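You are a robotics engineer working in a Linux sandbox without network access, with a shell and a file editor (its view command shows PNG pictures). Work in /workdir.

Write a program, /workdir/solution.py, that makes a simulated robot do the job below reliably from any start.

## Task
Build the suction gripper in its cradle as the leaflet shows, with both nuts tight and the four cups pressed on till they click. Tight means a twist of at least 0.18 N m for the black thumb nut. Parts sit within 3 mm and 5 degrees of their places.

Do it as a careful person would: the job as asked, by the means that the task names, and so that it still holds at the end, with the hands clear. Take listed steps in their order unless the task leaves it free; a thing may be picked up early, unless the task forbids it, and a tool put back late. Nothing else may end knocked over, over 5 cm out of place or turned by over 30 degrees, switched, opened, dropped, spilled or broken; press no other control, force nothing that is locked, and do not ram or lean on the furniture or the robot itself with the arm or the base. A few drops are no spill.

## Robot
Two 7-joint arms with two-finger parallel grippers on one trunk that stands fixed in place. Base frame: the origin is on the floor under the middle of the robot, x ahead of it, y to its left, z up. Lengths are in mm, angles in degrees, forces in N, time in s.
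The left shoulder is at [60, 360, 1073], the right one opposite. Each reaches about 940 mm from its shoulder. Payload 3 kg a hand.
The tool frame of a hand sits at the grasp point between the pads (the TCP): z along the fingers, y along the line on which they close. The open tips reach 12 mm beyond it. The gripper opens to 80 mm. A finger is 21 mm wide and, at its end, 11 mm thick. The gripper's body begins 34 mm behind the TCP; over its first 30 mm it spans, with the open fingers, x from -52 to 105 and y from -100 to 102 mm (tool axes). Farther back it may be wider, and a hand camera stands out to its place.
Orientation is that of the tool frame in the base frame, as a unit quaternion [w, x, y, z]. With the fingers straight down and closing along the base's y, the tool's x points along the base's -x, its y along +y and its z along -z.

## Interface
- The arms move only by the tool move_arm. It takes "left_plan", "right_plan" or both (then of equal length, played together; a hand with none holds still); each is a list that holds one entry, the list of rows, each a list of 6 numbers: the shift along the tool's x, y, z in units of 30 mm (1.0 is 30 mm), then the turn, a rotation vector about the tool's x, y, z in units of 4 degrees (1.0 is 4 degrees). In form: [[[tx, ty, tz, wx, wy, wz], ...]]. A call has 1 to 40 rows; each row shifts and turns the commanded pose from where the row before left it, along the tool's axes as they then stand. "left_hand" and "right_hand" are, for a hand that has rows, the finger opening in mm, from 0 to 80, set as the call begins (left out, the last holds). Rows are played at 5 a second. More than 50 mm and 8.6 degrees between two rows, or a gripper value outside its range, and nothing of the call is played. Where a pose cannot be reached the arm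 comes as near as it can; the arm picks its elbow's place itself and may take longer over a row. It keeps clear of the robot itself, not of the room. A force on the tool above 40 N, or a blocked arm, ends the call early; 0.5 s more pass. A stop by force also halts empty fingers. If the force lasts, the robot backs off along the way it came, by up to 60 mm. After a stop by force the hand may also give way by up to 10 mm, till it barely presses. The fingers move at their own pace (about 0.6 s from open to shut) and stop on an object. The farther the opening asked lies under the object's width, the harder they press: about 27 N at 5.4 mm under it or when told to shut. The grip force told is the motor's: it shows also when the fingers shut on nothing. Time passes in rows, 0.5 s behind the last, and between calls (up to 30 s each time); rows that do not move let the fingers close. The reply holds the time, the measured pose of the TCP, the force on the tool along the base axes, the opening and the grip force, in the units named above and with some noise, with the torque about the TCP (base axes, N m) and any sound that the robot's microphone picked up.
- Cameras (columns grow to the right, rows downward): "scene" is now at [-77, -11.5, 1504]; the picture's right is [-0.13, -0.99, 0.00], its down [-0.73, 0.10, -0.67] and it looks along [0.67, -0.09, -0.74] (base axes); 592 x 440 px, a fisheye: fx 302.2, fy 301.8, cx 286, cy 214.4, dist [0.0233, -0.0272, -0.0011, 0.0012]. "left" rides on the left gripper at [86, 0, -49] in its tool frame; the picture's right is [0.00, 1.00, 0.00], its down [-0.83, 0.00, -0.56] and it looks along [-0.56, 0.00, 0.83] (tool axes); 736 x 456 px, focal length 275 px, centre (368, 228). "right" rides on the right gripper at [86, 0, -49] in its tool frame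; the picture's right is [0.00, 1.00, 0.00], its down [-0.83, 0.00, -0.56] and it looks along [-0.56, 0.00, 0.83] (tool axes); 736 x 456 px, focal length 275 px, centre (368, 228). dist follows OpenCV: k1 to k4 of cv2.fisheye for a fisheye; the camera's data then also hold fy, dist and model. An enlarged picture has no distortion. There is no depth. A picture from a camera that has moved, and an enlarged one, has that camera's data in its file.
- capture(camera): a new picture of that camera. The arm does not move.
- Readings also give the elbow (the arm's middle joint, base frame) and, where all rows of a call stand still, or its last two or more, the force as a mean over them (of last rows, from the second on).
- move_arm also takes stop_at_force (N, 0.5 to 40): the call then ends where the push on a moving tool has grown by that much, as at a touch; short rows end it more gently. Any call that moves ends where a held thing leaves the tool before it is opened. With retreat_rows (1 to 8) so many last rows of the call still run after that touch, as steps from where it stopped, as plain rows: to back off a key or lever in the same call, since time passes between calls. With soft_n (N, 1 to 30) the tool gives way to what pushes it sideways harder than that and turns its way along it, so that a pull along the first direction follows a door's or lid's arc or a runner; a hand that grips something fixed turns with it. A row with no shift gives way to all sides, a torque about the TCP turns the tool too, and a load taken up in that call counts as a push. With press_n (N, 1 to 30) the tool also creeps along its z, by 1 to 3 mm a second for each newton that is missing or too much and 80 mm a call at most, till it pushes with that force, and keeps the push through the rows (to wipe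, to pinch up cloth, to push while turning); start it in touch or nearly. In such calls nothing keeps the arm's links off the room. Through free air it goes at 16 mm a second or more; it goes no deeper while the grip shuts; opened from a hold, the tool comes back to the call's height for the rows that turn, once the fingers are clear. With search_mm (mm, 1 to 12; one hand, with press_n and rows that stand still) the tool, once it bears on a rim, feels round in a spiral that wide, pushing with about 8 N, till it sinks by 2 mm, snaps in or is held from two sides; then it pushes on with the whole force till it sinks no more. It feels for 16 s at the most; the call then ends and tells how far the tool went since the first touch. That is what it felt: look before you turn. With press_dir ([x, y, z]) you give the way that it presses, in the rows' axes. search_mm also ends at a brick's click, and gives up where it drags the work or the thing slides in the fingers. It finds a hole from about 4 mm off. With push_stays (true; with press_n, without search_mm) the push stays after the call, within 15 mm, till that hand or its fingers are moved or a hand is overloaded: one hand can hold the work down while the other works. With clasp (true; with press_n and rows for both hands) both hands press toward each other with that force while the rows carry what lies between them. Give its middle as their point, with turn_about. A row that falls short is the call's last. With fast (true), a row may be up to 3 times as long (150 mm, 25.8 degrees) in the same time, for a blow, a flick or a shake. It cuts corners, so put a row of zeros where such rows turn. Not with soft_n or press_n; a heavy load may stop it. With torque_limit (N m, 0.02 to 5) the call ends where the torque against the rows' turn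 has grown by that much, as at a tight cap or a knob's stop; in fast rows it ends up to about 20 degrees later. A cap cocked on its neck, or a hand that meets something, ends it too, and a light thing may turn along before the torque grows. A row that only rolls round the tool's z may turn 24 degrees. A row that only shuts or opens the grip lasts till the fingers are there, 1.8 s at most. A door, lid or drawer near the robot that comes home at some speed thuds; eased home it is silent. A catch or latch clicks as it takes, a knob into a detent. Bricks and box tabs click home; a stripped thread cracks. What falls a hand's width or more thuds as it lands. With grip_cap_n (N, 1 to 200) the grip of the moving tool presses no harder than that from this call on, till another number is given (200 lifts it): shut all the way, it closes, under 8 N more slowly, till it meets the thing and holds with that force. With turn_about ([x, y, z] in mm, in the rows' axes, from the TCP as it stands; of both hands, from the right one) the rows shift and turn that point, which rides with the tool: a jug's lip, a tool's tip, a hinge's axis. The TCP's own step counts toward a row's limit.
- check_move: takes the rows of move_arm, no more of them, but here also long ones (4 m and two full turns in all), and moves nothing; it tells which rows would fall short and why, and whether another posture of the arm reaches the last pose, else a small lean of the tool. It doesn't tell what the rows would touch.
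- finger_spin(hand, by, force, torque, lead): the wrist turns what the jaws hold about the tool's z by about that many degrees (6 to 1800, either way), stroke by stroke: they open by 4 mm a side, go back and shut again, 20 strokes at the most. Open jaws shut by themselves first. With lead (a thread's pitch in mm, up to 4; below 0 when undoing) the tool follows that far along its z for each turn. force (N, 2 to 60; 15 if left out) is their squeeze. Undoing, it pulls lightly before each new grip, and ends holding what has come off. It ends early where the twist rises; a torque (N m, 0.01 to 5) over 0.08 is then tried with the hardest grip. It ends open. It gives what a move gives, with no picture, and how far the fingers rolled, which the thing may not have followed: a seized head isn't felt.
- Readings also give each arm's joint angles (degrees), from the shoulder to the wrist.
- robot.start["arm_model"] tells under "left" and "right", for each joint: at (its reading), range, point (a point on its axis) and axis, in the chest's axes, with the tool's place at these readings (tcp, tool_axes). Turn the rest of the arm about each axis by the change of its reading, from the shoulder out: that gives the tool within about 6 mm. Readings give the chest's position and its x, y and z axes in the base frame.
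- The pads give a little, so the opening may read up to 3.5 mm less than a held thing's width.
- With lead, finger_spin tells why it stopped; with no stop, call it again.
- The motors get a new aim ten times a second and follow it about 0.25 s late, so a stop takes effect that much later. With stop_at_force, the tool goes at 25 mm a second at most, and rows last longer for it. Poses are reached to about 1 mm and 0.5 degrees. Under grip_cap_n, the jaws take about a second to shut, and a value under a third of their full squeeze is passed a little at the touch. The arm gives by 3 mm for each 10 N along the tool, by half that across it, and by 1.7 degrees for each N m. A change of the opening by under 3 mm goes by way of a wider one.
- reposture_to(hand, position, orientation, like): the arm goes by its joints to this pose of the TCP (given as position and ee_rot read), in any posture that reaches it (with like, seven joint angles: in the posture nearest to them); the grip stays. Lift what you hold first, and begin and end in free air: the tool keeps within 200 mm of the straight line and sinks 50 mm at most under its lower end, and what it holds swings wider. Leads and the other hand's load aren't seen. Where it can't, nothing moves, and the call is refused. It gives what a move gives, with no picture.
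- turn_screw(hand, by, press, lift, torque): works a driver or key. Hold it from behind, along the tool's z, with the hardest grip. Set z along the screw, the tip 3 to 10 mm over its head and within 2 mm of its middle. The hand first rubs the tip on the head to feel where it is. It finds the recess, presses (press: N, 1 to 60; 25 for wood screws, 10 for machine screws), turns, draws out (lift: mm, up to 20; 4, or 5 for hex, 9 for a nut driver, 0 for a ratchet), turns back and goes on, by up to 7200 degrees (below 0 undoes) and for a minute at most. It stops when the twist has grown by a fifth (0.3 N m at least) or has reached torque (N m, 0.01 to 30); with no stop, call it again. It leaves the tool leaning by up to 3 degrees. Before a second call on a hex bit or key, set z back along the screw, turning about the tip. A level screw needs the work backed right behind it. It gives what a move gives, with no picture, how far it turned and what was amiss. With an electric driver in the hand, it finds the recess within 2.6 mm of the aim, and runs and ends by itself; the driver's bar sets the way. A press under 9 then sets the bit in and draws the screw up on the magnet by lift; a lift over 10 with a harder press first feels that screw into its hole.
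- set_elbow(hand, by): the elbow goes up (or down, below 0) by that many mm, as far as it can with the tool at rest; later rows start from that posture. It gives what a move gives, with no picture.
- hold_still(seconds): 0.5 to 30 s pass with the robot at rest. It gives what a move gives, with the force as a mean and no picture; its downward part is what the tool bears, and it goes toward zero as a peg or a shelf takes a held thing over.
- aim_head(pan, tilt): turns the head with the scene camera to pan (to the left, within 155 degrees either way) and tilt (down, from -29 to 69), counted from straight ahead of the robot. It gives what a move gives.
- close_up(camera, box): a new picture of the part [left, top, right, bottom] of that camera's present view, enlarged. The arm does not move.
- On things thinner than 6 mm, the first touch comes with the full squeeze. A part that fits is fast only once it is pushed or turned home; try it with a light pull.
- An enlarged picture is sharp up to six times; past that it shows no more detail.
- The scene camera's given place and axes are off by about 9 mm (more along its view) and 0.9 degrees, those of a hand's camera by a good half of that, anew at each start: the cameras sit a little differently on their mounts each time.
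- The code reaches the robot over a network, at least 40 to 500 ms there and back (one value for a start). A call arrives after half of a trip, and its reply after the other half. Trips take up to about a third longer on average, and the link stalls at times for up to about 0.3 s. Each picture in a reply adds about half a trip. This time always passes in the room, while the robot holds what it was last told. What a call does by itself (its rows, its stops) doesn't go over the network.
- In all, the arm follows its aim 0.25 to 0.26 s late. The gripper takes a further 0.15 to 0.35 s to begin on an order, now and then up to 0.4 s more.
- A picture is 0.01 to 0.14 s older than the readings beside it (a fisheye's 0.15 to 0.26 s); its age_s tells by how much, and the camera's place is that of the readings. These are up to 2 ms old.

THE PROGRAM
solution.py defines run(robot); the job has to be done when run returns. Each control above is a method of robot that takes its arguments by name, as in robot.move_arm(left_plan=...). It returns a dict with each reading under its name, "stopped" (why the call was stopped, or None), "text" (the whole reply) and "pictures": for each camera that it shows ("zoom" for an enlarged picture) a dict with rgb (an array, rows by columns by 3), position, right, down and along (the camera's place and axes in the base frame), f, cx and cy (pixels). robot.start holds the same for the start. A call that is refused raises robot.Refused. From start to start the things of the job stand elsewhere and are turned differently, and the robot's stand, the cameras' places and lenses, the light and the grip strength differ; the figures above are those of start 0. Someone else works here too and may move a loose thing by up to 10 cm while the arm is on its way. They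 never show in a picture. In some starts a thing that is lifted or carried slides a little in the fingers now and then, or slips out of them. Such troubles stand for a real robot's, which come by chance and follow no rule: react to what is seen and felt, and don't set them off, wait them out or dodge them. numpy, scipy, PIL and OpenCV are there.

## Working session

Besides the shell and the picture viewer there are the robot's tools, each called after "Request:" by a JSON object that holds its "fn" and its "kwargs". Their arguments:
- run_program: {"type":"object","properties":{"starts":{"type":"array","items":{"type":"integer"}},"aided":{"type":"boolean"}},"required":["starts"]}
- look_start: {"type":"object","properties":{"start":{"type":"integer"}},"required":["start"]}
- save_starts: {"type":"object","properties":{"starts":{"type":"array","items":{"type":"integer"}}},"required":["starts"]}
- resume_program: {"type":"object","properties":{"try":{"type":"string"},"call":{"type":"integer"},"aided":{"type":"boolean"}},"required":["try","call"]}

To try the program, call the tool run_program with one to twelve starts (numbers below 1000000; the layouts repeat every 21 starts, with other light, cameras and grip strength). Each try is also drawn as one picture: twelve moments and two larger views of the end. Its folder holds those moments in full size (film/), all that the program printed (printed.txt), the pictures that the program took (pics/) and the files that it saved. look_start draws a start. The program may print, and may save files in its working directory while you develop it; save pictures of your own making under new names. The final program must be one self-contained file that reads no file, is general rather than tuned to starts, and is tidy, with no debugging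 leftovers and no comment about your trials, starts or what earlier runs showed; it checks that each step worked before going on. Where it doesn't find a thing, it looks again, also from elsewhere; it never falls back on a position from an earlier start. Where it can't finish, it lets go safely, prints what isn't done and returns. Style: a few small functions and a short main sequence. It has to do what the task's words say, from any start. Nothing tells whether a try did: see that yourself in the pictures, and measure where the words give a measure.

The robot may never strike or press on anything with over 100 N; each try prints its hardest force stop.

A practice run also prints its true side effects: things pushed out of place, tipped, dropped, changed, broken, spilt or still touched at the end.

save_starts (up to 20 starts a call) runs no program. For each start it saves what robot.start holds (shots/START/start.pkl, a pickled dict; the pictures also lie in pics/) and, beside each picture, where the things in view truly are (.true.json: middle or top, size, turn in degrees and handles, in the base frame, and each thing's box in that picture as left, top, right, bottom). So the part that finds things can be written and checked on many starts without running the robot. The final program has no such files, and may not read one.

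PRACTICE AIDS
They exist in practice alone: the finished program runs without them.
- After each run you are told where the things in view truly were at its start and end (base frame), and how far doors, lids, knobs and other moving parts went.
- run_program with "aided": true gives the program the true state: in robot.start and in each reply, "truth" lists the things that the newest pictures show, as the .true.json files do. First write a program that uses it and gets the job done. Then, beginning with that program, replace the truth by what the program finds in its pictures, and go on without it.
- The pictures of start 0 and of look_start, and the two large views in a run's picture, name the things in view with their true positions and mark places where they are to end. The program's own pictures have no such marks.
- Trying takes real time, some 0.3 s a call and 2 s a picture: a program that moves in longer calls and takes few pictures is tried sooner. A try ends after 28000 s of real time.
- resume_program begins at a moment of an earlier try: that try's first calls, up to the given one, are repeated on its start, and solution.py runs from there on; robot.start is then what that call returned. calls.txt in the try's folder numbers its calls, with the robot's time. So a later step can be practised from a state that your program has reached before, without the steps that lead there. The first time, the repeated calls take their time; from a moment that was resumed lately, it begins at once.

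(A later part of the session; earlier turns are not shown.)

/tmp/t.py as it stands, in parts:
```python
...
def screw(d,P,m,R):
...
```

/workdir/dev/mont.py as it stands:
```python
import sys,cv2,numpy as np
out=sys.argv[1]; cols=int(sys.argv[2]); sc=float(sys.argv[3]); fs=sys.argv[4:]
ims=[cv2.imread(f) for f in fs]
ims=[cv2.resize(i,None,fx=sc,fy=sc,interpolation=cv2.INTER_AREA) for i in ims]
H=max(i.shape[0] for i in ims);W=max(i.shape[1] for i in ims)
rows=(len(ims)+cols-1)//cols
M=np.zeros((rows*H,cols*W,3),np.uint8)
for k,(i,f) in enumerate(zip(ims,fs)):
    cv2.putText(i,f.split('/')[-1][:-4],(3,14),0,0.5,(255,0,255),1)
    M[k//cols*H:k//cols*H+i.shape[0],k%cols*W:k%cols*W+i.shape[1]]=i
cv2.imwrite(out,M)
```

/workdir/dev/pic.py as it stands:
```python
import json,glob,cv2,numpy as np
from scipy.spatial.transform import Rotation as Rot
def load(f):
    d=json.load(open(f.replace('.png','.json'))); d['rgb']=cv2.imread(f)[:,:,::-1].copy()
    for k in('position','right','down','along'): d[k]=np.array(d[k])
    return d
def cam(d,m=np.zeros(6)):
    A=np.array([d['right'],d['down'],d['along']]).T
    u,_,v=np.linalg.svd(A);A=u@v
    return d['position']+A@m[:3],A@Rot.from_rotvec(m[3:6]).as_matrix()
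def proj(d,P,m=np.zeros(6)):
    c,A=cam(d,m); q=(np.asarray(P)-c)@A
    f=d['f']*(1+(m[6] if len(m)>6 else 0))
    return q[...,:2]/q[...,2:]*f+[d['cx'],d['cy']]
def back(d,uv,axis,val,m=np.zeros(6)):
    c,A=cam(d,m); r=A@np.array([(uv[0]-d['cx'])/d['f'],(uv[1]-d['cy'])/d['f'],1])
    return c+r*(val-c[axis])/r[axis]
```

```bash
cd /workdir; cat > /tmp/t2.py <<'EOF'
exec(open('/tmp/t.py').read().split('M=np.zeros((2,7))')[0])
D=[load(f'runs/003_start0/pics/{n:03d}_zoom.png') for n in(7,9,12,14)]
S=np.array([[-74.5,-104.5,748.9],[-74.5,104.5,748.9],[74.5,-104.5,748.9],[74.5,104.5,748.9],[0,-13,784.6],[0,13,784.6]])
x=np.r_[np.zeros(6),714,-129,0,0]
def PP(x): return S@Rot.from_rotvec([0,0,x[9]]).as_matrix().T+x[6:9]
for R in(11,3):
    obs=[]
    for k,d in enumerate(D):
        for j in range(6):
            uv,sc,im=screw(d,PP(x)[j],x[:6],R)
            if sc>.8: obs.append((k,j,uv))
    s=least_squares(lambda x:np.concatenate([proj(D[k],PP(x)[j],x[:6])-uv for k,j,uv in obs]+[x[:3]/20,x[3:6]*20,x[8:9]]),x,x_scale='jac'); x=s.x
    print(len(obs),s.fun.std(),x)
m=x[:6]; O=x[6:9]; np.save('dev/m0.npy',m)
def tri(*a):
    s=least_squares(lambda P:np.concatenate([proj(d,P,m)-uv for d,uv in a]),[700,-200,780]); return s.x,s.fun.std().round(1)
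d7,d9,d12,d14=D
for n,a in dict(stud=[(d9,(332,253)),(d12,(340,262)),(d14,(115,236)),(d7,(119,252))],stud2=[(d14,(613,242)),(d7,(607,255))],
  rib_in_near=[(d9,(485,79)),(d12,(499,90))],rib_in_near_l=[(d9,(448,79)),(d12,(461,90))],rib_out_near=[(d9,(186,77)),(d12,(186,88))],rib_out_near_r=[(d9,(222,77)),(d12,(222,88))],
  rib_in_far=[(d9,(479,284)),(d12,(487,203))],ribfoot=[(d9,(434,60)),(d12,(446,53))],ribfoot2=[(d9,(236,60)),(d12,(237,52))],
  post=[(d12,(347,302)),(d14,(146,389)),(d7,(165,346))],post2=[(d14,(580,393)),(d7,(566,349))],post3=[(d14,(130,50)),(d7,(98,46))],
  corner=[(d14,(92,403)),(d7,(114,331))],corner2=[(d14,(629,410)),(d7,(622,333))]).items():
    P,e=tri(*a); print(n,P-O,e)
L=lambda n:load(f'runs/003_start0/pics/{n:03d}_zoom.png')
b1,b2=L(17),L(19)
pts={n:tri((b1,a),(b2,b)) for n,a,b in [('hole',(362,225),(367,226)),('tip1',(83,248),(104,308)),('tip2',(620,336),(607,350)),('c1',(55,132),(51,174)),('c2',(663,241),(672,236)),('c3',(55,210),(57,215)),('c4',(631,306),(636,269)),('low',(71,111),(57,129))]}
for n,p in pts.items(): print(n,p,np.linalg.norm((p[0]-pts['hole'][0])[:2]))
print('hole d',np.linalg.norm(back(b1,(346,224),2,752,m)-back(b1,(378,226),2,752,m)))
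d=L(24); 
for n,uv in dict(foot=(288,110),footr=(447,110),neck=(287,208),bel=(245,246),belr=(489,248),waist=(275,282),waistr=(459,283),rim=(191,362),rimr=(541,366),rim2=(191,371)).items(): print(n,back(d,uv,0,624,m)-[624,-388,740])
d=L(28)
for uv in[(212,338),(460,338),(266,336),(405,336),(256,338)]: print(back(d,uv,2,758,m)-[561,-239,740])
d=L(26)
for uv in[(408,100),(579,94),(473,101),(514,101)]: print(back(d,uv,2,757,m)-[673,-308,740])
d=L(21)
for uv in[(158,312),(530,312)]: print(back(d,uv,2,771.5,m)-[624,-388,740])
for uv in[(324,269),(370,269)]: print(back(d,uv,0,624,m)-[624,-388,740])
EOF
python3 /tmp/t2.py
```

```text
11 0.2014695693722895 [  -2.55   -0.62   -3.97   -0.     -0.01   -0.01  714.77 -135.21   -0.11    0.  ]
11 0.19990599124438965 [  -2.42   -0.62   -3.97   -0.     -0.01   -0.01  714.76 -135.08   -0.11    0.  ]
stud [ -0.39 -77.64 803.36] 1.2
stud2 [ -0.23  78.25 802.67] 0.0
rib_in_near [-14.58 -60.67 789.03] 0.3
rib_in_near_l [-14.56 -64.8  789.08] 0.1
rib_out_near [-14.57 -94.33 789.32] 0.7
rib_out_near_r [-14.59 -90.37 789.26] 1.3
rib_in_far [ 13.37 -60.31 789.35] 0.8
ribfoot [-14.5  -66.34 784.51] 0.5
ribfoot2 [-14.27 -89.04 784.63] 0.7
post [ 60.44 -77.73 783.06] 1.1
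post2 [ 59.16  79.14 783.83] 0.6
post3 [-59.46 -79.41 780.2 ] 0.6
corner [  83.92 -114.25  749.01] 0.4
corner2 [ 83.94 116.1  747.06] 0.0
hole (array([ 658.74, -584.3 ,  753.58]), np.float64(2.5)) 0.0
tip1 (array([ 647.98, -643.21,  780.25]), np.float64(3.2)) 59.88826507775462
tip2 (array([ 670.97, -525.32,  779.95]), np.float64(2.5)) 60.237037572421904
c1 (array([ 634.18, -655.03,  753.59]), np.float64(2.5)) 74.86727585613939
c2 (array([ 663.21, -508.95,  752.59]), np.float64(3.1)) 75.48511958833633
c3 (array([ 655.15, -659.18,  753.88]), np.float64(2.2)) 74.96211321294824
c4 (array([ 683.54, -513.34,  753.11]), np.float64(2.7)) 75.17354274157381
low (array([ 634.5 , -655.2 ,  741.73]), np.float64(1.7)) 74.93226558916874
hole d 7.959410481806119
foot [  0.   -13.99   0.66]
footr [0.   4.04 0.44]
neck [  0.   -13.84  12.52]
bel [  0.   -18.4   17.07]
belr [ 0.    8.69 16.99]
waist [  0.   -14.97  21.25]
waistr [ 0.    5.34 21.13]
rim [  0.   -23.91  30.56]
rimr [ 0.   14.26 30.58]
rim2 [  0.   -23.87  31.58]
[  0.93 -13.98  18.  ]
[ 0.75  2.09 18.  ]
[  0.73 -10.48  18.  ]
[ 0.63 -1.47 18.  ]
[  0.9  -11.13  18.  ]
[  0.77 -20.3   17.  ]
[-0.63  7.58 17.  ]
[ 0.83 -9.63 17.  ]
[ 0.76 -2.91 17.  ]
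[ -1.17 -24.59  31.5 ]
[-1.66 13.58 31.5 ]
[ 0.   -7.96 21.98]
[ 0.   -3.   21.89]
```

```bash
cd /workdir
mkdir -p dev/src; cat > dev/src/10_base.py <<'EOF'
"""Build the suction gripper in its cradle: bars, thumb nuts, sleeves, cups."""
from collections import namedtuple
from itertools import product

import cv2
import numpy as np
from scipy.ndimage import maximum_filter
from scipy.optimize import least_squares
from scipy.spatial.transform import Rotation

TABLE = 740.0                       # height of the bench top
UP = np.array([0.0, 0.0, 1.0])
DOWN = np.diag([-1.0, 1.0, -1.0])   # fingers straight down, camera toward the robot


class Failed(Exception):
    """A step did not work."""


# ---------------------------------------------------------------- geometry

def turn(axis, degrees):
    return Rotation.from_euler(axis, degrees, degrees=True).as_matrix()


def unit(v):
    return v / np.maximum(np.linalg.norm(v, axis=-1, keepdims=True), 1e-9)


def swing(a, b):
    """The shortest rotation that takes the direction a to b."""
    axis = np.cross(a, b)
    return Rotation.from_rotvec(unit(axis) * np.arctan2(np.linalg.norm(axis), a @ b)).as_matrix()


def bearing(v):
    return np.degrees(np.arctan2(v[..., 1], v[..., 0]))


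def tilt(direction):
    return np.degrees(np.arccos(np.clip(direction[..., 2], -1, 1)))


class Pose(namedtuple("Pose", "p R")):
    """A place and axes; a @ b chains two poses."""

    def __matmul__(self, other):
        return Pose(self.p + self.R @ other.p, self.R @ other.R)

    def inverse(self):
        return Pose(-self.R.T @ self.p, self.R.T)

    def apply(self, points):
        return np.asarray(points, float) @ self.R.T + self.p

    def shifted(self, by):
        return Pose(self.p + by, self.R)


def pose(x, y, z, yaw=0.0):
    return Pose(np.array([x, y, z], float), turn("z", yaw))


def grid(*axes):
    return np.stack(np.meshgrid(*axes, indexing="ij"), -1).astype(float)

EOF
cat > dev/src/20_view.py <<'EOF'

# ---------------------------------------------------------------- pictures

CAMERA = Pose(np.array([86.0, 0.0, -49.0]),
              np.array([[0, -0.828, -0.561], [1, 0, 0], [0, -0.561, 0.828]]))


class View:
    """A picture, with its camera's pose corrected by the error of the mount."""

    def __init__(self, picture, mount):
        self.image = picture["rgb"].astype(np.float32)
        self.f, self.centre = picture["f"], np.array([picture["cx"], picture["cy"]]) - 0.5
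        axes = np.array([picture["right"], picture["down"], picture["along"]]).T
        self.given = Pose(np.array(picture["position"]), Rotation.from_matrix(axes).as_matrix())
        self.remount(mount)

    def remount(self, mount):
        self.camera = self.given @ Pose(mount[:3], Rotation.from_rotvec(mount[3:], degrees=True).as_matrix())

    def pixels(self, points):
        q = self.camera.inverse().apply(points)
        return q[..., :2] / np.maximum(q[..., 2:], 1.0) * self.f + self.centre

    def sample(self, points, image=None):
        """The colours at a 2-D array of points in the room; nan outside the picture."""
        uv = self.pixels(points).astype(np.float32)
        return cv2.remap(self.image if image is None else image, uv[..., 0], uv[..., 1], cv2.INTER_LINEAR,
                         borderValue=(np.nan,) * 3)

EOF
cat > dev/src/30_hand.py <<'EOF'

# ---------------------------------------------------------------- the arms

class Hand:
    """One arm with its gripper and camera."""
    STRETCH = 715.0                 # shoulder to wrist, nearly straight

    def __init__(self, robot, name):
        self.robot, self.name = robot, name
        self.side = 1 if name == "left" else -1
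        self.shoulder = np.array(robot.start["chest position"]) + robot.start["arm_model"][name]["point"][0]
        self.reply = robot.start
        self.mount = np.zeros(6)
        self.cradle = None

    def reading(self, what):
        return self.reply[f"{self.name}_{what}"]

    @property
    def pose(self):
        w, x, y, z = self.reading("ee_rot")
        return Pose(np.array(self.reading("position")), Rotation.from_quat([x, y, z, w]).as_matrix())

    def roll(self, p, R):
        """The tool's turn about the vertical, from the middle of the wrist's range."""
        yaw = np.degrees(np.arctan2(-R[..., 1, 0] - R[..., 0, 1], R[..., 1, 1] - R[..., 0, 0]))
        return (yaw - bearing(p - self.shoulder) + 45 * self.side + 180) % 360 - 180

    def slack(self, p, R):
        """How far the arm is from being stretched out at these tool poses."""
        z = R[..., 2]
        arm = p - 207 * z - self.shoulder
        along = (arm * z).sum(-1)
        across = np.linalg.norm(arm - along[..., None] * z, axis=-1)
        return self.STRETCH - np.hypot(along, across - 88)

    def rows(self, path, step):
        """Rows through a list of poses that keep the wrist within its range."""
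        rows, here = [], self.pose
        for goal in path:
            ends = [np.r_[q.p, Rotation.from_matrix(swing(-UP, q.R[:, 2])).as_rotvec(degrees=True),
                          self.roll(*q) + bearing(q.p - self.shoulder) - 45 * self.side] for q in (here, goal)]
            change = ends[1] - ends[0]
            count = int(max(np.linalg.norm(change[:3]) / step, np.linalg.norm(change[3:]) / 7)) + 1
            for s in np.linspace(*ends, count + 1)[1:]:
                there = Pose(s[:3], Rotation.from_rotvec(s[3:6], degrees=True).as_matrix() @ turn("z", s[6]) @ DOWN)
                row = here.inverse() @ there
                rows.append([*(row.p / 30), *(Rotation.from_matrix(row.R).as_rotvec(degrees=True) / 4)])
                here = there
        return [[float(v) for v in row] for row in rows]

    def play(self, rows, opening=None, **options):
        """Play rows; returns why they were stopped, or None."""
        if opening is not None:
            options[f"{self.name}_hand"] = float(opening)
        for first in range(0, len(rows), 40):
            self.reply = self.robot.move_arm(**{f"{self.name}_plan": [rows[first:first + 40]]}, **options)
            if self.reply["stopped"]:
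                break
        return self.reply["stopped"]

    def move(self, *path, step=40, rest=0, **options):
        return self.play(self.rows(path, step) + [[0] * 6] * rest, **options)

    def park(self):
        self.move(pose(400, 420 * self.side, TABLE + 300) @ Pose(np.zeros(3), DOWN))

    def picture(self, target, span):
        """An enlarged picture that shows at least span mm around the target."""
        x, y, depth = (self.pose @ CAMERA).inverse().apply(target)
        half = np.clip(275 * span / depth / 2, 38, 228) * np.array([736 / 456, 1])
        middle = np.clip(np.array([x, y]) * 275 / depth + (368, 228), half, (736, 456) - half)
        box = [int(round(v)) for v in (*(middle - half), *(middle + half))]
        return View(self.robot.close_up(camera=self.name, box=box)["pictures"]["zoom"], self.mount)

    def viewpoint(self, target, distance, around=0, lean=0):
        """A tool pose that aims the camera at the target, leaning out as far as the reach demands."""
        out = bearing(target - self.shoulder)
        for extra in range(0, 41, 4):
            R = turn("z", out) @ turn("y", -extra) @ turn("z", -around * self.side) @ turn("y", lean) @ DOWN
            p = target - R @ (CAMERA.p + distance * CAMERA.R[:, 2])
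            if self.slack(p, R) > 15:
                break
        return Pose(p, R)

    def look(self, target, span, distance=260, around=0, lean=0):
        self.move(self.viewpoint(target, distance, around, lean), rest=2)
        return self.picture(target, span)

EOF
cat > dev/gather.py <<'EOF'
def run(robot):
    import json
    hands=[Hand(robot,n) for n in('left','right')]
    things={}
    def note(r):
        for t in r.get('truth',[]): things[(t['name'],tuple(t['centre']))]=t
    note(robot.start)
    orig=robot.close_up
    log=[]
    class W:
        start=robot.start
        def move_arm(s,**k): return robot.move_arm(**k)
        def close_up(s,**k):
            r=orig(**k); note(r); log.append(dict(tag=s.tag,hand=k['camera'],tcp=s.h.pose.p.tolist(),R=s.h.pose.R.tolist())); return r
    w=W()
    for h in hands: h.robot=w; h.park()
    for h in hands:
        w.h=h; w.tag='first'
        h.look(np.array([720,60*h.side,TABLE]),600,380)
        C=[t for k,t in things.items() if k[0]=='gripper beam'][0]['centre']; C=np.array(C)
        w.tag='cal'
        for around,lean,d in[(-60,0,250),(20,-15,280),(110,10,250),(180,25,260)]:
            h.look(C,230,d,around,lean)
        w.tag='survey'
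        for x,y in[(620,0),(620,220),(620,440),(860,440),(860,220),(860,0)]:
            h.look(np.array([x,C[1]*.5+y*h.side,TABLE]),260,280)
        for k,t in list(things.items()):
            if t['name'].split()[-1] in('bar','nut','cup','sleeve') and (t['centre'][1]-C[1])*h.side>0:
                w.tag=t['name'].split()[-1]+' '+json.dumps(t['centre'])
                h.look(np.array(t['centre']),160 if 'bar' in t['name'] else 70,220)
        h.park()
    json.dump(dict(log=log,things=list(things.values())),open('log.json','w'))
EOF
cat dev/src/*.py dev/gather.py > solution.py
```

```text
(no output)
```

Request:
{"fn": "run_program", "kwargs": {"starts": [0,2,3,6,7,14], "aided": true}}

```text
start 0: the program ran to its end; ended at 116 s after 72 calls; force stops 0; side effects: none; picture: runs/005_start0/film.png
truly, at the start (base frame, mm): cup bar middle [674.0, 289.0, 760.0], turned -48.0 degrees; white sleeve middle [596.0, 99.0, 749.0], turned -114.0 degrees; white sleeve middle [561.0, -239.0, 749.0], turned -101.0 degrees; cup bar middle [660.0, -579.0, 760.0], turned 169.0 degrees; white sleeve middle [844.0, -15.0, 749.0], turned -55.0 degrees; white sleeve middle [563.0, 14.0, 749.0], turned 140.0 degrees; black thumb nut middle [698.0, 34.0, 748.0], turned 146.0 degrees; orange suction cup middle [891.0, -334.0, 756.0], turned 157.0 degrees; orange suction cup middle [624.0, -388.0, 756.0], turned 30.0 degrees; black thumb nut middle [673.0, -308.0, 748.0], turned -85.0 degrees; orange suction cup middle [601.0, -481.0, 756.0], turned -65.0 degrees; orange suction cup middle [709.0, -336.0, 753.0], turned 9.0 degrees
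truly, at the end (base frame, mm): cup bar middle [674.0, 289.0, 760.0], turned -48.0 degrees; white sleeve middle [596.0, 99.0, 749.0], turned -114.0 degrees; white sleeve middle [561.0, -239.0, 749.0], turned -101.0 degrees; cup bar middle [660.0, -579.0, 760.0], turned 169.0 degrees; white sleeve middle [844.0, -15.0, 749.0], turned -55.0 degrees; white sleeve middle [563.0, 14.0, 749.0], turned 140.0 degrees; black thumb nut middle [698.0, 34.0, 748.0], turned 146.0 degrees; orange suction cup middle [891.0, -334.0, 756.0], turned 157.0 degrees; orange suction cup middle [624.0, -388.0, 756.0], turned 30.0 degrees; black thumb nut middle [673.0, -308.0, 748.0], turned -85.0 degrees; orange suction cup middle [601.0, -481.0, 756.0], turned -65.0 degrees; orange suction cup middle [709.0, -336.0, 753.0], turned 9.0 degrees

start 2: the program ran to its end; ended at 111 s after 72 calls; force stops 0; side effects: none; picture: runs/005_start2/film.png
truly, at the start (base frame, mm): cup bar middle [643.0, 253.0, 760.0], turned -147.0 degrees; white sleeve middle [599.0, 43.0, 749.0], turned 121.0 degrees; white sleeve middle [785.0, 205.0, 757.0], turned -133.0 degrees; cup bar middle [649.0, -239.0, 760.0], turned -83.0 degrees; white sleeve middle [600.0, 194.0, 749.0], turned -91.0 degrees; white sleeve middle [828.0, 194.0, 757.0], turned 147.0 degrees; black thumb nut middle [620.0, 87.0, 748.0], turned -55.0 degrees; orange suction cup middle [561.0, -366.0, 756.0], turned 87.0 degrees; orange suction cup middle [561.0, -111.0, 756.0], turned -90.0 degrees; black thumb nut middle [718.0, -465.0, 748.0], turned 86.0 degrees; orange suction cup middle [842.0, -229.0, 756.0], turned -161.0 degrees; orange suction cup middle [675.0, -405.0, 756.0], turned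 78.0 degrees; gripper beam middle [714.0, -59.0, 775.0], turned -90.0 degrees
truly, at the end (base frame, mm): cup bar middle [643.0, 253.0, 760.0], turned -147.0 degrees; white sleeve middle [599.0, 43.0, 749.0], turned 121.0 degrees; white sleeve middle [785.0, 205.0, 757.0], turned -133.0 degrees; cup bar middle [649.0, -239.0, 760.0], turned -83.0 degrees; white sleeve middle [600.0, 194.0, 749.0], turned -91.0 degrees; white sleeve middle [828.0, 194.0, 757.0], turned 147.0 degrees; black thumb nut middle [620.0, 87.0, 748.0], turned -55.0 degrees; orange suction cup middle [561.0, -366.0, 756.0], turned 87.0 degrees; orange suction cup middle [561.0, -111.0, 756.0], turned -90.0 degrees; black thumb nut middle [718.0, -465.0, 748.0], turned 86.0 degrees; orange suction cup middle [842.0, -229.0, 756.0], turned -161.0 degrees; orange suction cup middle [675.0, -405.0, 756.0], turned 78.0 degrees

start 3: the program ran to its end; ended at 115 s after 72 calls; force stops 0; side effects: none; picture: runs/005_start3/film.png
truly, at the start (base frame, mm): cup bar middle [885.0, 334.0, 760.0], turned 170.0 degrees; white sleeve middle [587.0, 262.0, 749.0], turned -13.0 degrees; white sleeve middle [609.0, 152.0, 749.0], turned -53.0 degrees; cup bar middle [674.0, -163.0, 760.0], turned -85.0 degrees; white sleeve middle [655.0, 335.0, 749.0], turned 35.0 degrees; white sleeve middle [605.0, 93.0, 747.0], turned -86.0 degrees; black thumb nut middle [813.0, 156.0, 748.0], turned 20.0 degrees; orange suction cup middle [549.0, -228.0, 756.0], turned -177.0 degrees; orange suction cup middle [560.0, -18.0, 756.0], turned -123.0 degrees; black thumb nut middle [620.0, -256.0, 748.0], turned -123.0 degrees; orange suction cup middle [729.0, -280.0, 764.0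], turned -51.0 degrees; orange suction cup middle [903.0, -218.0, 756.0], turned -37.0 degrees; gripper beam middle [714.0, 12.0, 775.0], turned -90.0 degrees
truly, at the end (base frame, mm): cup bar middle [885.0, 334.0, 760.0], turned 170.0 degrees; white sleeve middle [587.0, 262.0, 749.0], turned -13.0 degrees; white sleeve middle [609.0, 152.0, 749.0], turned -53.0 degrees; cup bar middle [674.0, -163.0, 760.0], turned -85.0 degrees; white sleeve middle [655.0, 335.0, 749.0], turned 35.0 degrees; white sleeve middle [605.0, 93.0, 747.0], turned -86.0 degrees; black thumb nut middle [813.0, 156.0, 748.0], turned 20.0 degrees; orange suction cup middle [549.0, -228.0, 756.0], turned -177.0 degrees; orange suction cup middle [560.0, -18.0, 756.0], turned -123.0 degrees; black thumb nut middle [620.0, -256.0, 748.0], turned -123.0 degrees; orange suction cup middle [729.0, -280.0, 764.0], turned -51.0 degrees; orange suction cup middle [903.0, -218.0, 756.0], turned -37.0 degrees

start 6: the program ran to its end; ended at 120 s after 72 calls; force stops 0; side effects: none; picture: runs/005_start6/film.png
truly, at the start (base frame, mm): cup bar middle [663.0, 247.0, 760.0], turned 45.0 degrees; white sleeve middle [847.0, 167.0, 747.0], turned -63.0 degrees; white sleeve middle [612.0, 225.0, 749.0], turned -86.0 degrees; cup bar middle [666.0, -143.0, 760.0], turned -99.0 degrees; white sleeve middle [677.0, 146.0, 757.0], turned 157.0 degrees; white sleeve middle [762.0, 406.0, 749.0], turned -35.0 degrees; black thumb nut middle [610.0, -53.0, 748.0], turned 125.0 degrees; orange suction cup middle [757.0, -378.0, 756.0], turned -177.0 degrees; orange suction cup middle [819.0, -224.0, 764.0], turned 93.0 degrees; black thumb nut middle [631.0, 184.0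, 748.0], turned -44.0 degrees; orange suction cup middle [650.0, -264.0, 756.0], turned -121.0 degrees; orange suction cup middle [663.0, -346.0, 756.0], turned 68.0 degrees; gripper beam middle [749.0, 47.0, 775.0], turned -90.0 degrees
truly, at the end (base frame, mm): cup bar middle [663.0, 247.0, 760.0], turned 45.0 degrees; white sleeve middle [847.0, 167.0, 747.0], turned -63.0 degrees; white sleeve middle [612.0, 225.0, 749.0], turned -86.0 degrees; cup bar middle [666.0, -143.0, 760.0], turned -99.0 degrees; white sleeve middle [677.0, 146.0, 757.0], turned 157.0 degrees; white sleeve middle [762.0, 406.0, 749.0], turned -35.0 degrees; black thumb nut middle [610.0, -53.0, 748.0], turned 125.0 degrees; orange suction cup middle [757.0, -378.0, 756.0], turned -177.0 degrees; orange suction cup middle [819.0, -224.0, 764.0], turned 93.0 degrees; black thumb nut middle [631.0, 184.0, 748.0], turned -44.0 degrees; orange suction cup middle [650.0, -264.0, 756.0], turned -121.0 degrees; orange suction cup middle [663.0, -346.0, 756.0], turned 68.0 degrees

start 7: the program ran to its end; ended at 133 s after 72 calls; force stops 0; side effects: none; picture: runs/005_start7/film.png
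truly, at the start (base frame, mm): cup bar middle [677.0, 146.0, 760.0], turned 169.0 degrees; white sleeve middle [827.0, 235.0, 749.0], turned 94.0 degrees; white sleeve middle [827.0, 43.0, 749.0], turned 124.0 degrees; cup bar middle [684.0, -304.0, 760.0], turned -90.0 degrees; white sleeve middle [563.0, -93.0, 749.0], turned -71.0 degrees; white sleeve middle [875.0, 71.0, 749.0], turned -78.0 degrees; black thumb nut middle [744.0, 32.0, 748.0], turned 77.0 degrees; orange suction cup middle [623.0, -493.0, 756.0], turned -33.0 degrees; orange suction cup middle [834.0, -258.0, 756.0], turned -35.0 degrees; black thumb nut middle [650.0, -412.0, 748.0], turned 127.0 degrees; orange suction cup middle [921.0, -493.0, 756.0], turned -93.0 degrees; orange suction cup middle [860.0, -410.0, 753.0], turned 87.0 degrees; gripper beam middle [714.0, -129.0, 775.0], turned -90.0 degrees
truly, at the end (base frame, mm): cup bar middle [677.0, 146.0, 760.0], turned 169.0 degrees; white sleeve middle [827.0, 235.0, 749.0], turned 94.0 degrees; white sleeve middle [827.0, 43.0, 749.0], turned 124.0 degrees; cup bar middle [684.0, -304.0, 760.0], turned -90.0 degrees; white sleeve middle [563.0, -93.0, 749.0], turned -71.0 degrees; white sleeve middle [875.0, 71.0, 749.0], turned -78.0 degrees; black thumb nut middle [744.0, 32.0, 748.0], turned 77.0 degrees; orange suction cup middle [623.0, -493.0, 756.0], turned -33.0 degrees; orange suction cup middle [834.0, -258.0, 756.0], turned -35.0 degrees; black thumb nut middle [650.0, -412.0, 748.0], turned 127.0 degrees; orange suction cup middle [921.0, -493.0, 756.0], turned -93.0 degrees; orange suction cup middle [860.0, -410.0, 753.0], turned 87.0 degrees

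start 14: the program ran to its end; ended at 119 s after 72 calls; force stops 0; side effects: none; picture: runs/005_start14/film.png
truly, at the start (base frame, mm): cup bar middle [561.0, 193.0, 760.0], turned -168.0 degrees; white sleeve middle [715.0, 200.0, 749.0], turned -1.0 degrees; white sleeve middle [770.0, 122.0, 757.0], turned -103.0 degrees; cup bar middle [599.0, -116.0, 760.0], turned 34.0 degrees; white sleeve middle [795.0, 288.0, 757.0], turned 80.0 degrees; white sleeve middle [686.0, 169.0, 749.0], turned -34.0 degrees; black thumb nut middle [587.0, 344.0, 748.0], turned -63.0 degrees; orange suction cup middle [694.0, -248.0, 756.0], turned -4.0 degrees; orange suction cup middle [871.0, -314.0, 756.0], turned -152.0 degrees; black thumb nut middle [596.0, -220.0, 748.0], turned 56.0 degrees; orange suction cup middle [629.0, -390.0, 756.0], turned 4.0 degrees; orange suction cup middle [837.0, -131.0, 756.0], turned 47.0 degrees; gripper beam middle [714.0, 12.0, 775.0], turned -90.0 degrees
truly, at the end (base frame, mm): cup bar middle [561.0, 193.0, 760.0], turned -168.0 degrees; white sleeve middle [715.0, 200.0, 749.0], turned -1.0 degrees; white sleeve middle [770.0, 122.0, 757.0], turned -103.0 degrees; cup bar middle [599.0, -116.0, 760.0], turned 34.0 degrees; white sleeve middle [795.0, 288.0, 757.0], turned 80.0 degrees; white sleeve middle [686.0, 169.0, 749.0], turned -34.0 degrees; black thumb nut middle [587.0, 344.0, 748.0], turned -63.0 degrees; orange suction cup middle [694.0, -248.0, 756.0], turned -4.0 degrees; orange suction cup middle [871.0, -314.0, 756.0], turned -152.0 degrees; black thumb nut middle [596.0, -220.0, 748.0], turned 56.0 degrees; orange suction cup middle [629.0, -390.0, 756.0], turned 4.0 degrees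; orange suction cup middle [837.0, -131.0, 756.0], turned 47.0 degrees
```

```bash
cd /workdir; ls runs; ls runs/*start14
```

```text
002_start0
003_start0
004_start10
005_start0
005_start14
005_start2
005_start3
005_start6
005_start7
calls.txt
film
film.png
log.json
pics
printed.txt
solution.py
```

```bash
cd /workdir; F=(); for s in 0 2 3 6 7 14; do Z=($(ls runs/005_start$s/pics/*zoom.png)); F+=(${Z[0]} ${Z[5]} ${Z[9]} ${Z[10]}); done; python3 dev/mont.py /tmp/a.png 4 0.6 ${F[@]}
```

```text
(no output)
```

View /tmp/a.png

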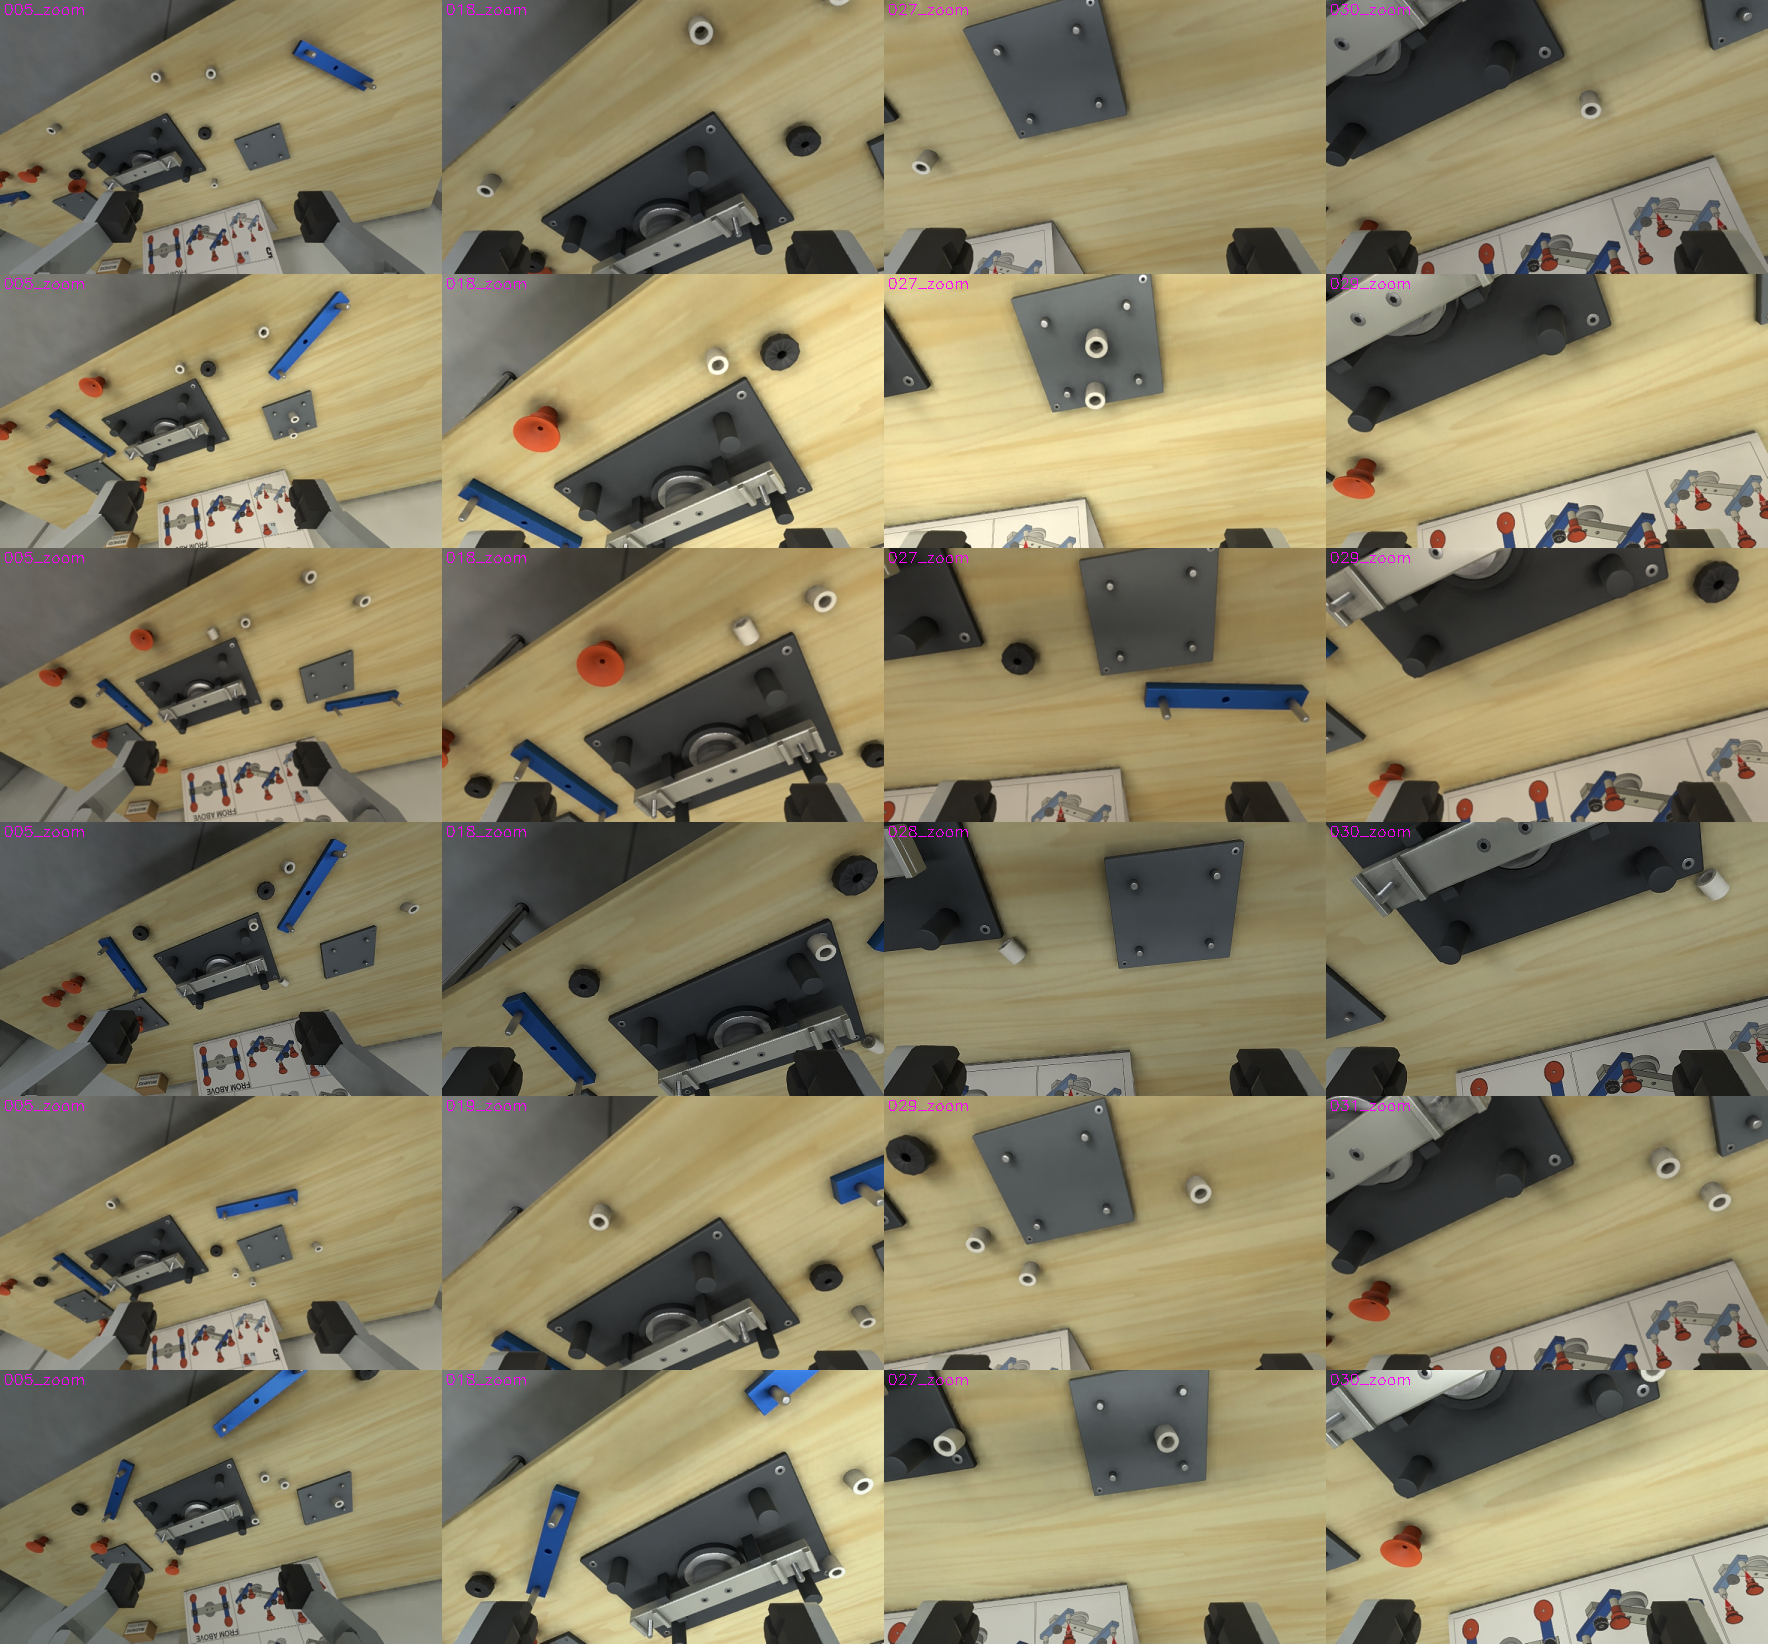

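```bash
cd /workdir; cat > dev/exp.py <<'EOF'
def run(robot):
    L,R=[Hand(robot,n) for n in('left','right')]
    L.park(); R.park()
    T=np.array([563,318,748.])
    L.look(T,45,300,0,-45)
    L.move(Pose(np.array([470,318,790.]),turn('y',-48)@DOWN),rest=2); L.picture(T,40)
    L.move(Pose(np.array([480,318,850.]),DOWN))
    L.move(Pose(np.array([600,380,950.]),turn('z',180)@DOWN))
    for lean in (35,40,45,50):
      for x in (925,930,935,940,945):
        G=Pose(np.array([x,422,758.]),turn('z',184)@turn('y',lean)@DOWN)
        r=robot.check_move(left_plan=[L.rows([G.shifted([-30,0,50]),G],40)])
        print(lean,x,L.slack(*G).round(1),r['text'][:260])
    print(r)
    G=Pose(np.array([938,422,790.]),turn('z',184)@turn('y',45)@DOWN)
    for dx in(-40,-10,-5,0,4,8,12,16):
        print(L.move(G.shifted([dx,0,0]),rest=2), L.pose.p-G.p-[dx,0,0], L.slack(*G.shifted([dx,0,0])).round(1),L.slack(*L.pose).round(1), L.reading('joint angles'))
    print(L.reply['text'])
    print(L.move(G.shifted([-100,0,50]),rest=2), L.pose.p-G.p)
EOF
cat dev/src/*.py dev/exp.py > solution.py
```

```text
(no output)
```

Request:
{"fn": "run_program", "kwargs": {"starts": [17], "aided": true}}

```text
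start 17: the program ran to its end; ended at 31 s after 37 calls; force stops 0; side effects: none; picture: runs/006_start17/film.png
truly, at the start (base frame, mm): cup bar middle [648.0, 467.0, 760.0], turned 5.0 degrees; white sleeve middle [946.0, 422.0, 749.0], turned 157.0 degrees; white sleeve middle [820.0, 344.0, 757.0], turned 117.0 degrees; cup bar middle [600.0, -97.0, 760.0], turned -160.0 degrees; white sleeve middle [824.0, 197.0, 749.0], turned -27.0 degrees; white sleeve middle [587.0, 48.0, 749.0], turned -126.0 degrees; black thumb nut middle [563.0, 318.0, 748.0], turned 127.0 degrees; orange suction cup middle [565.0, -195.0, 756.0], turned -9.0 degrees; orange suction cup middle [849.0, -81.0, 756.0], turned 38.0 degrees; black thumb nut middle [695.0, -82.0, 748.0], turned 163.0 degrees; orange suction cup middle [760.0, -116.0, 756.0], turned 8.0 degrees; orange suction cup middle [647.0, -250.0, 756.0], turned 40.0 degrees; gripper beam middle [714.0, 83.0, 775.0], turned -90.0 degrees
truly, at the end (base frame, mm): cup bar middle [648.0, 467.0, 760.0], turned 5.0 degrees; white sleeve middle [946.0, 422.0, 749.0], turned 157.0 degrees; white sleeve middle [820.0, 344.0, 757.0], turned 117.0 degrees; cup bar middle [600.0, -97.0, 760.0], turned -160.0 degrees; white sleeve middle [824.0, 197.0, 749.0], turned -27.0 degrees; white sleeve middle [587.0, 48.0, 749.0], turned -126.0 degrees; black thumb nut middle [563.0, 318.0, 748.0], turned 127.0 degrees; orange suction cup middle [565.0, -195.0, 756.0], turned -9.0 degrees; orange suction cup middle [849.0, -81.0, 756.0], turned 38.0 degrees; black thumb nut middle [695.0, -82.0, 748.0], turned 163.0 degrees; orange suction cup middle [760.0, -116.0, 756.0], turned 8.0 degrees; orange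 suction cup middle [647.0, -250.0, 756.0], turned 40.0 degrees; gripper beam middle [714.0, 83.0, 775.0], turned -90.0 degrees; gripper leaflet middle [1062.0, 83.0, 873.0], turned -90.0 degrees
 127.0, 'tilt': 0, 'foot_top_z': [740.0, 757.0]}, {'name': 'orange suction cup', 'centre': [565.0, -195.0, 756.0], 'size': [38.0, 38.0, 32.0], 'yaw': -9.0, 'tilt': 0, 'foot_top_z': [740.0, 771.0]}, {'name': 'orange suction cup', 'centre': [849.0, -81.0, 756.0], 'size': [38.0, 38.0, 32.0], 'yaw': 38.0, 'tilt': 0, 'foot_top_z': [740.0, 771.0]}, {'name': 'black thumb nut', 'centre': [695.0, -82.0, 748.0], 'size': [28.0, 28.0, 17.0], 'yaw': 163.0, 'tilt': 0, 'foot_top_z': [740.0, 757.0]}, {'name': 'orange suction cup', 'centre': [760.0, -116.0, 756.0], 'size': [38.0, 38.0, 32.0], 'yaw': 8.0, 'tilt': 0, 'foot_top_z': [740.0, 771.0]}, {'name': 'orange suction cup', 'centre': [647.0, -250.0, 756.0], 'size': [38.0, 38.0, 32.0], 'yaw': 40.0, 'tilt': 0, 'foot_top_z': [740.0, 771.0]}, {'name': 'gripper beam', 'centre': [714.0, 83.0, 775.0], 'size': [192.0, 60.0, 55.0], 'yaw': -90.0, 'tilt': 0, 'foot_top_z': [748.0, 803.0]}], 'pictures': {}}
None [1.4 2.5 0.8] 52.7 51.4 [140.6, -85.4, -124.4, 63.3, -107.6, 24.4, -128.1]
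None [-2.   0.3 -1.2] 24.1 25.8 [146.1, -91.2, -121.3, 51.7, -101.7, 24.2, -138.4]
None [ 0.8 -1.7 -0.5] 19.4 18.5 [148.3, -92.8, -119.8, 47.6, -99.2, 25.6, -142.1]
None [ 0.2  0.3 -0.1] 14.6 14.3 [149.6, -94.0, -118.7, 44.9, -97.7, 25.9, -144.9]
None [-0.8  0.7  0. ] 10.8 11.5 [150.5, -94.8, -118.3, 42.9, -97.3, 25.5, -146.1]
None [-0.4 -0.5 -0.3] 6.9 7.2 [152.5, -96.5, -116.4, 39.2, -94.9, 26.1, -150.1]
None [ 0.2 -0.2  0.2] 3.1 3.1 [155.0, -98.0, -115.2, 34.5, -93.7, 26.1, -153.2]
None [0.1 0.4 0.3] -0.7 -0.8 [159.2, -99.6, -115.1, 27.7, -86.7, 26.3, -159.5]
clock: 28.9
left_position: [954.1, 422.4, 790.3]
left_ee_rot: [-0.011, 0.924, 0.033, 0.381]
left_contact_force: [0.9, 0.2, -0.3]
left_mean force: [-0.09, 0.1, 0.14]
left_moment: [0.02, 0.06, -0.01]
left_opening: 79.9
left_finger_force: 0.0
left_joint angles: [159.2, -99.6, -115.1, 27.7, -86.7, 26.3, -159.5]
left_elbow: [373.2, 400.3, 984.6]
right_position: [400.4, -420.7, 1039.5]
right_ee_rot: [0.0, 0.0, 1.0, 0.0]
right_contact_force: [0.1, -0.6, -0.4]
right_mean force: [-0.13, -0.11, 0.16]
right_moment: [-0.01, 0.01, 0.01]
right_opening: 79.9
right_finger_force: 0.1
right_joint angles: [-16.1, -34.8, 5.9, 156.6, 3.9, 58.1, -13.3]
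right_elbow: [-46.7, -322.7, 1377.9]
left joints allow a turn about the tool's z of: [50.0, -270.0]
chest position: [-0.0, 0.0, 1073.0]
chest axes: [[1.0, 0.0, 0.0], [0.0, 1.0, 0.0], [0.0, 0.0, 1.0]]
head pan, tilt: [13.4, 47.8]
None [-1.007e+02  1.000e-01  4.980e+01]
```

```bash
cd /workdir; head -32 runs/006_start17/printed.txt | cut -c1-330; python3 dev/mont.py /tmp/a.png 2 1 runs/006_start17/pics/*zoom.png
```

```text
35 925 10.8 every row is in reach
35 930 6.0 every row is in reach
35 935 1.2 every row is in reach
35 940 -3.6 every row is in reach
35 945 -8.4 left hand would fall short: row 11 (row 11: joint 2 at its end (1 is at the shoulder); short by 9.0 mm and 0.0 degrees; no clear posture reaches the last pose from here)
40 925 15.1 every row is in reach
40 930 10.3 every row is in reach
40 935 5.5 every row is in reach
40 940 0.8 every row is in reach
40 945 -4.0 every row is in reach
45 925 17.1 every row is in reach
45 930 12.4 every row is in reach
45 935 7.7 every row is in reach
45 940 3.0 every row is in reach
45 945 -1.8 every row is in reach
50 925 16.9 every row is in reach
50 930 12.2 every row is in reach
50 935 7.5 every row is in reach
50 940 2.9 every row is in reach
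50 945 -1.8 every row is in reach
{'stopped': None, 'text': 'every row is in reach', 'every row is in reach': '', 'truth': [{'name': 'cup bar', 'centre': [648.0, 467.0, 760.0], 'size': [22.0, 150.0, 40.0], 'yaw': 5.0, 'tilt': 0, 'foot_top_z': [740.0, 780.0]}, {'name': 'white sleeve', 'centre': [946.0, 422.0, 749.0], 'size': [16.0, 16.0, 18.0], 'yaw': 157.0, 'til
None [1.4 2.5 0.8] 52.7 51.4 [140.6, -85.4, -124.4, 63.3, -107.6, 24.4, -128.1]
None [-2.   0.3 -1.2] 24.1 25.8 [146.1, -91.2, -121.3, 51.7, -101.7, 24.2, -138.4]
None [ 0.8 -1.7 -0.5] 19.4 18.5 [148.3, -92.8, -119.8, 47.6, -99.2, 25.6, -142.1]
None [ 0.2  0.3 -0.1] 14.6 14.3 [149.6, -94.0, -118.7, 44.9, -97.7, 25.9, -144.9]
None [-0.8  0.7  0. ] 10.8 11.5 [150.5, -94.8, -118.3, 42.9, -97.3, 25.5, -146.1]
None [-0.4 -0.5 -0.3] 6.9 7.2 [152.5, -96.5, -116.4, 39.2, -94.9, 26.1, -150.1]
None [ 0.2 -0.2  0.2] 3.1 3.1 [155.0, -98.0, -115.2, 34.5, -93.7, 26.1, -153.2]
None [0.1 0.4 0.3] -0.7 -0.8 [159.2, -99.6, -115.1, 27.7, -86.7, 26.3, -159.5]
clock: 28.9
left_position: [954.1, 422.4, 790.3]
left_ee_rot: [-0.011, 0.924, 0.033, 0.381]
```

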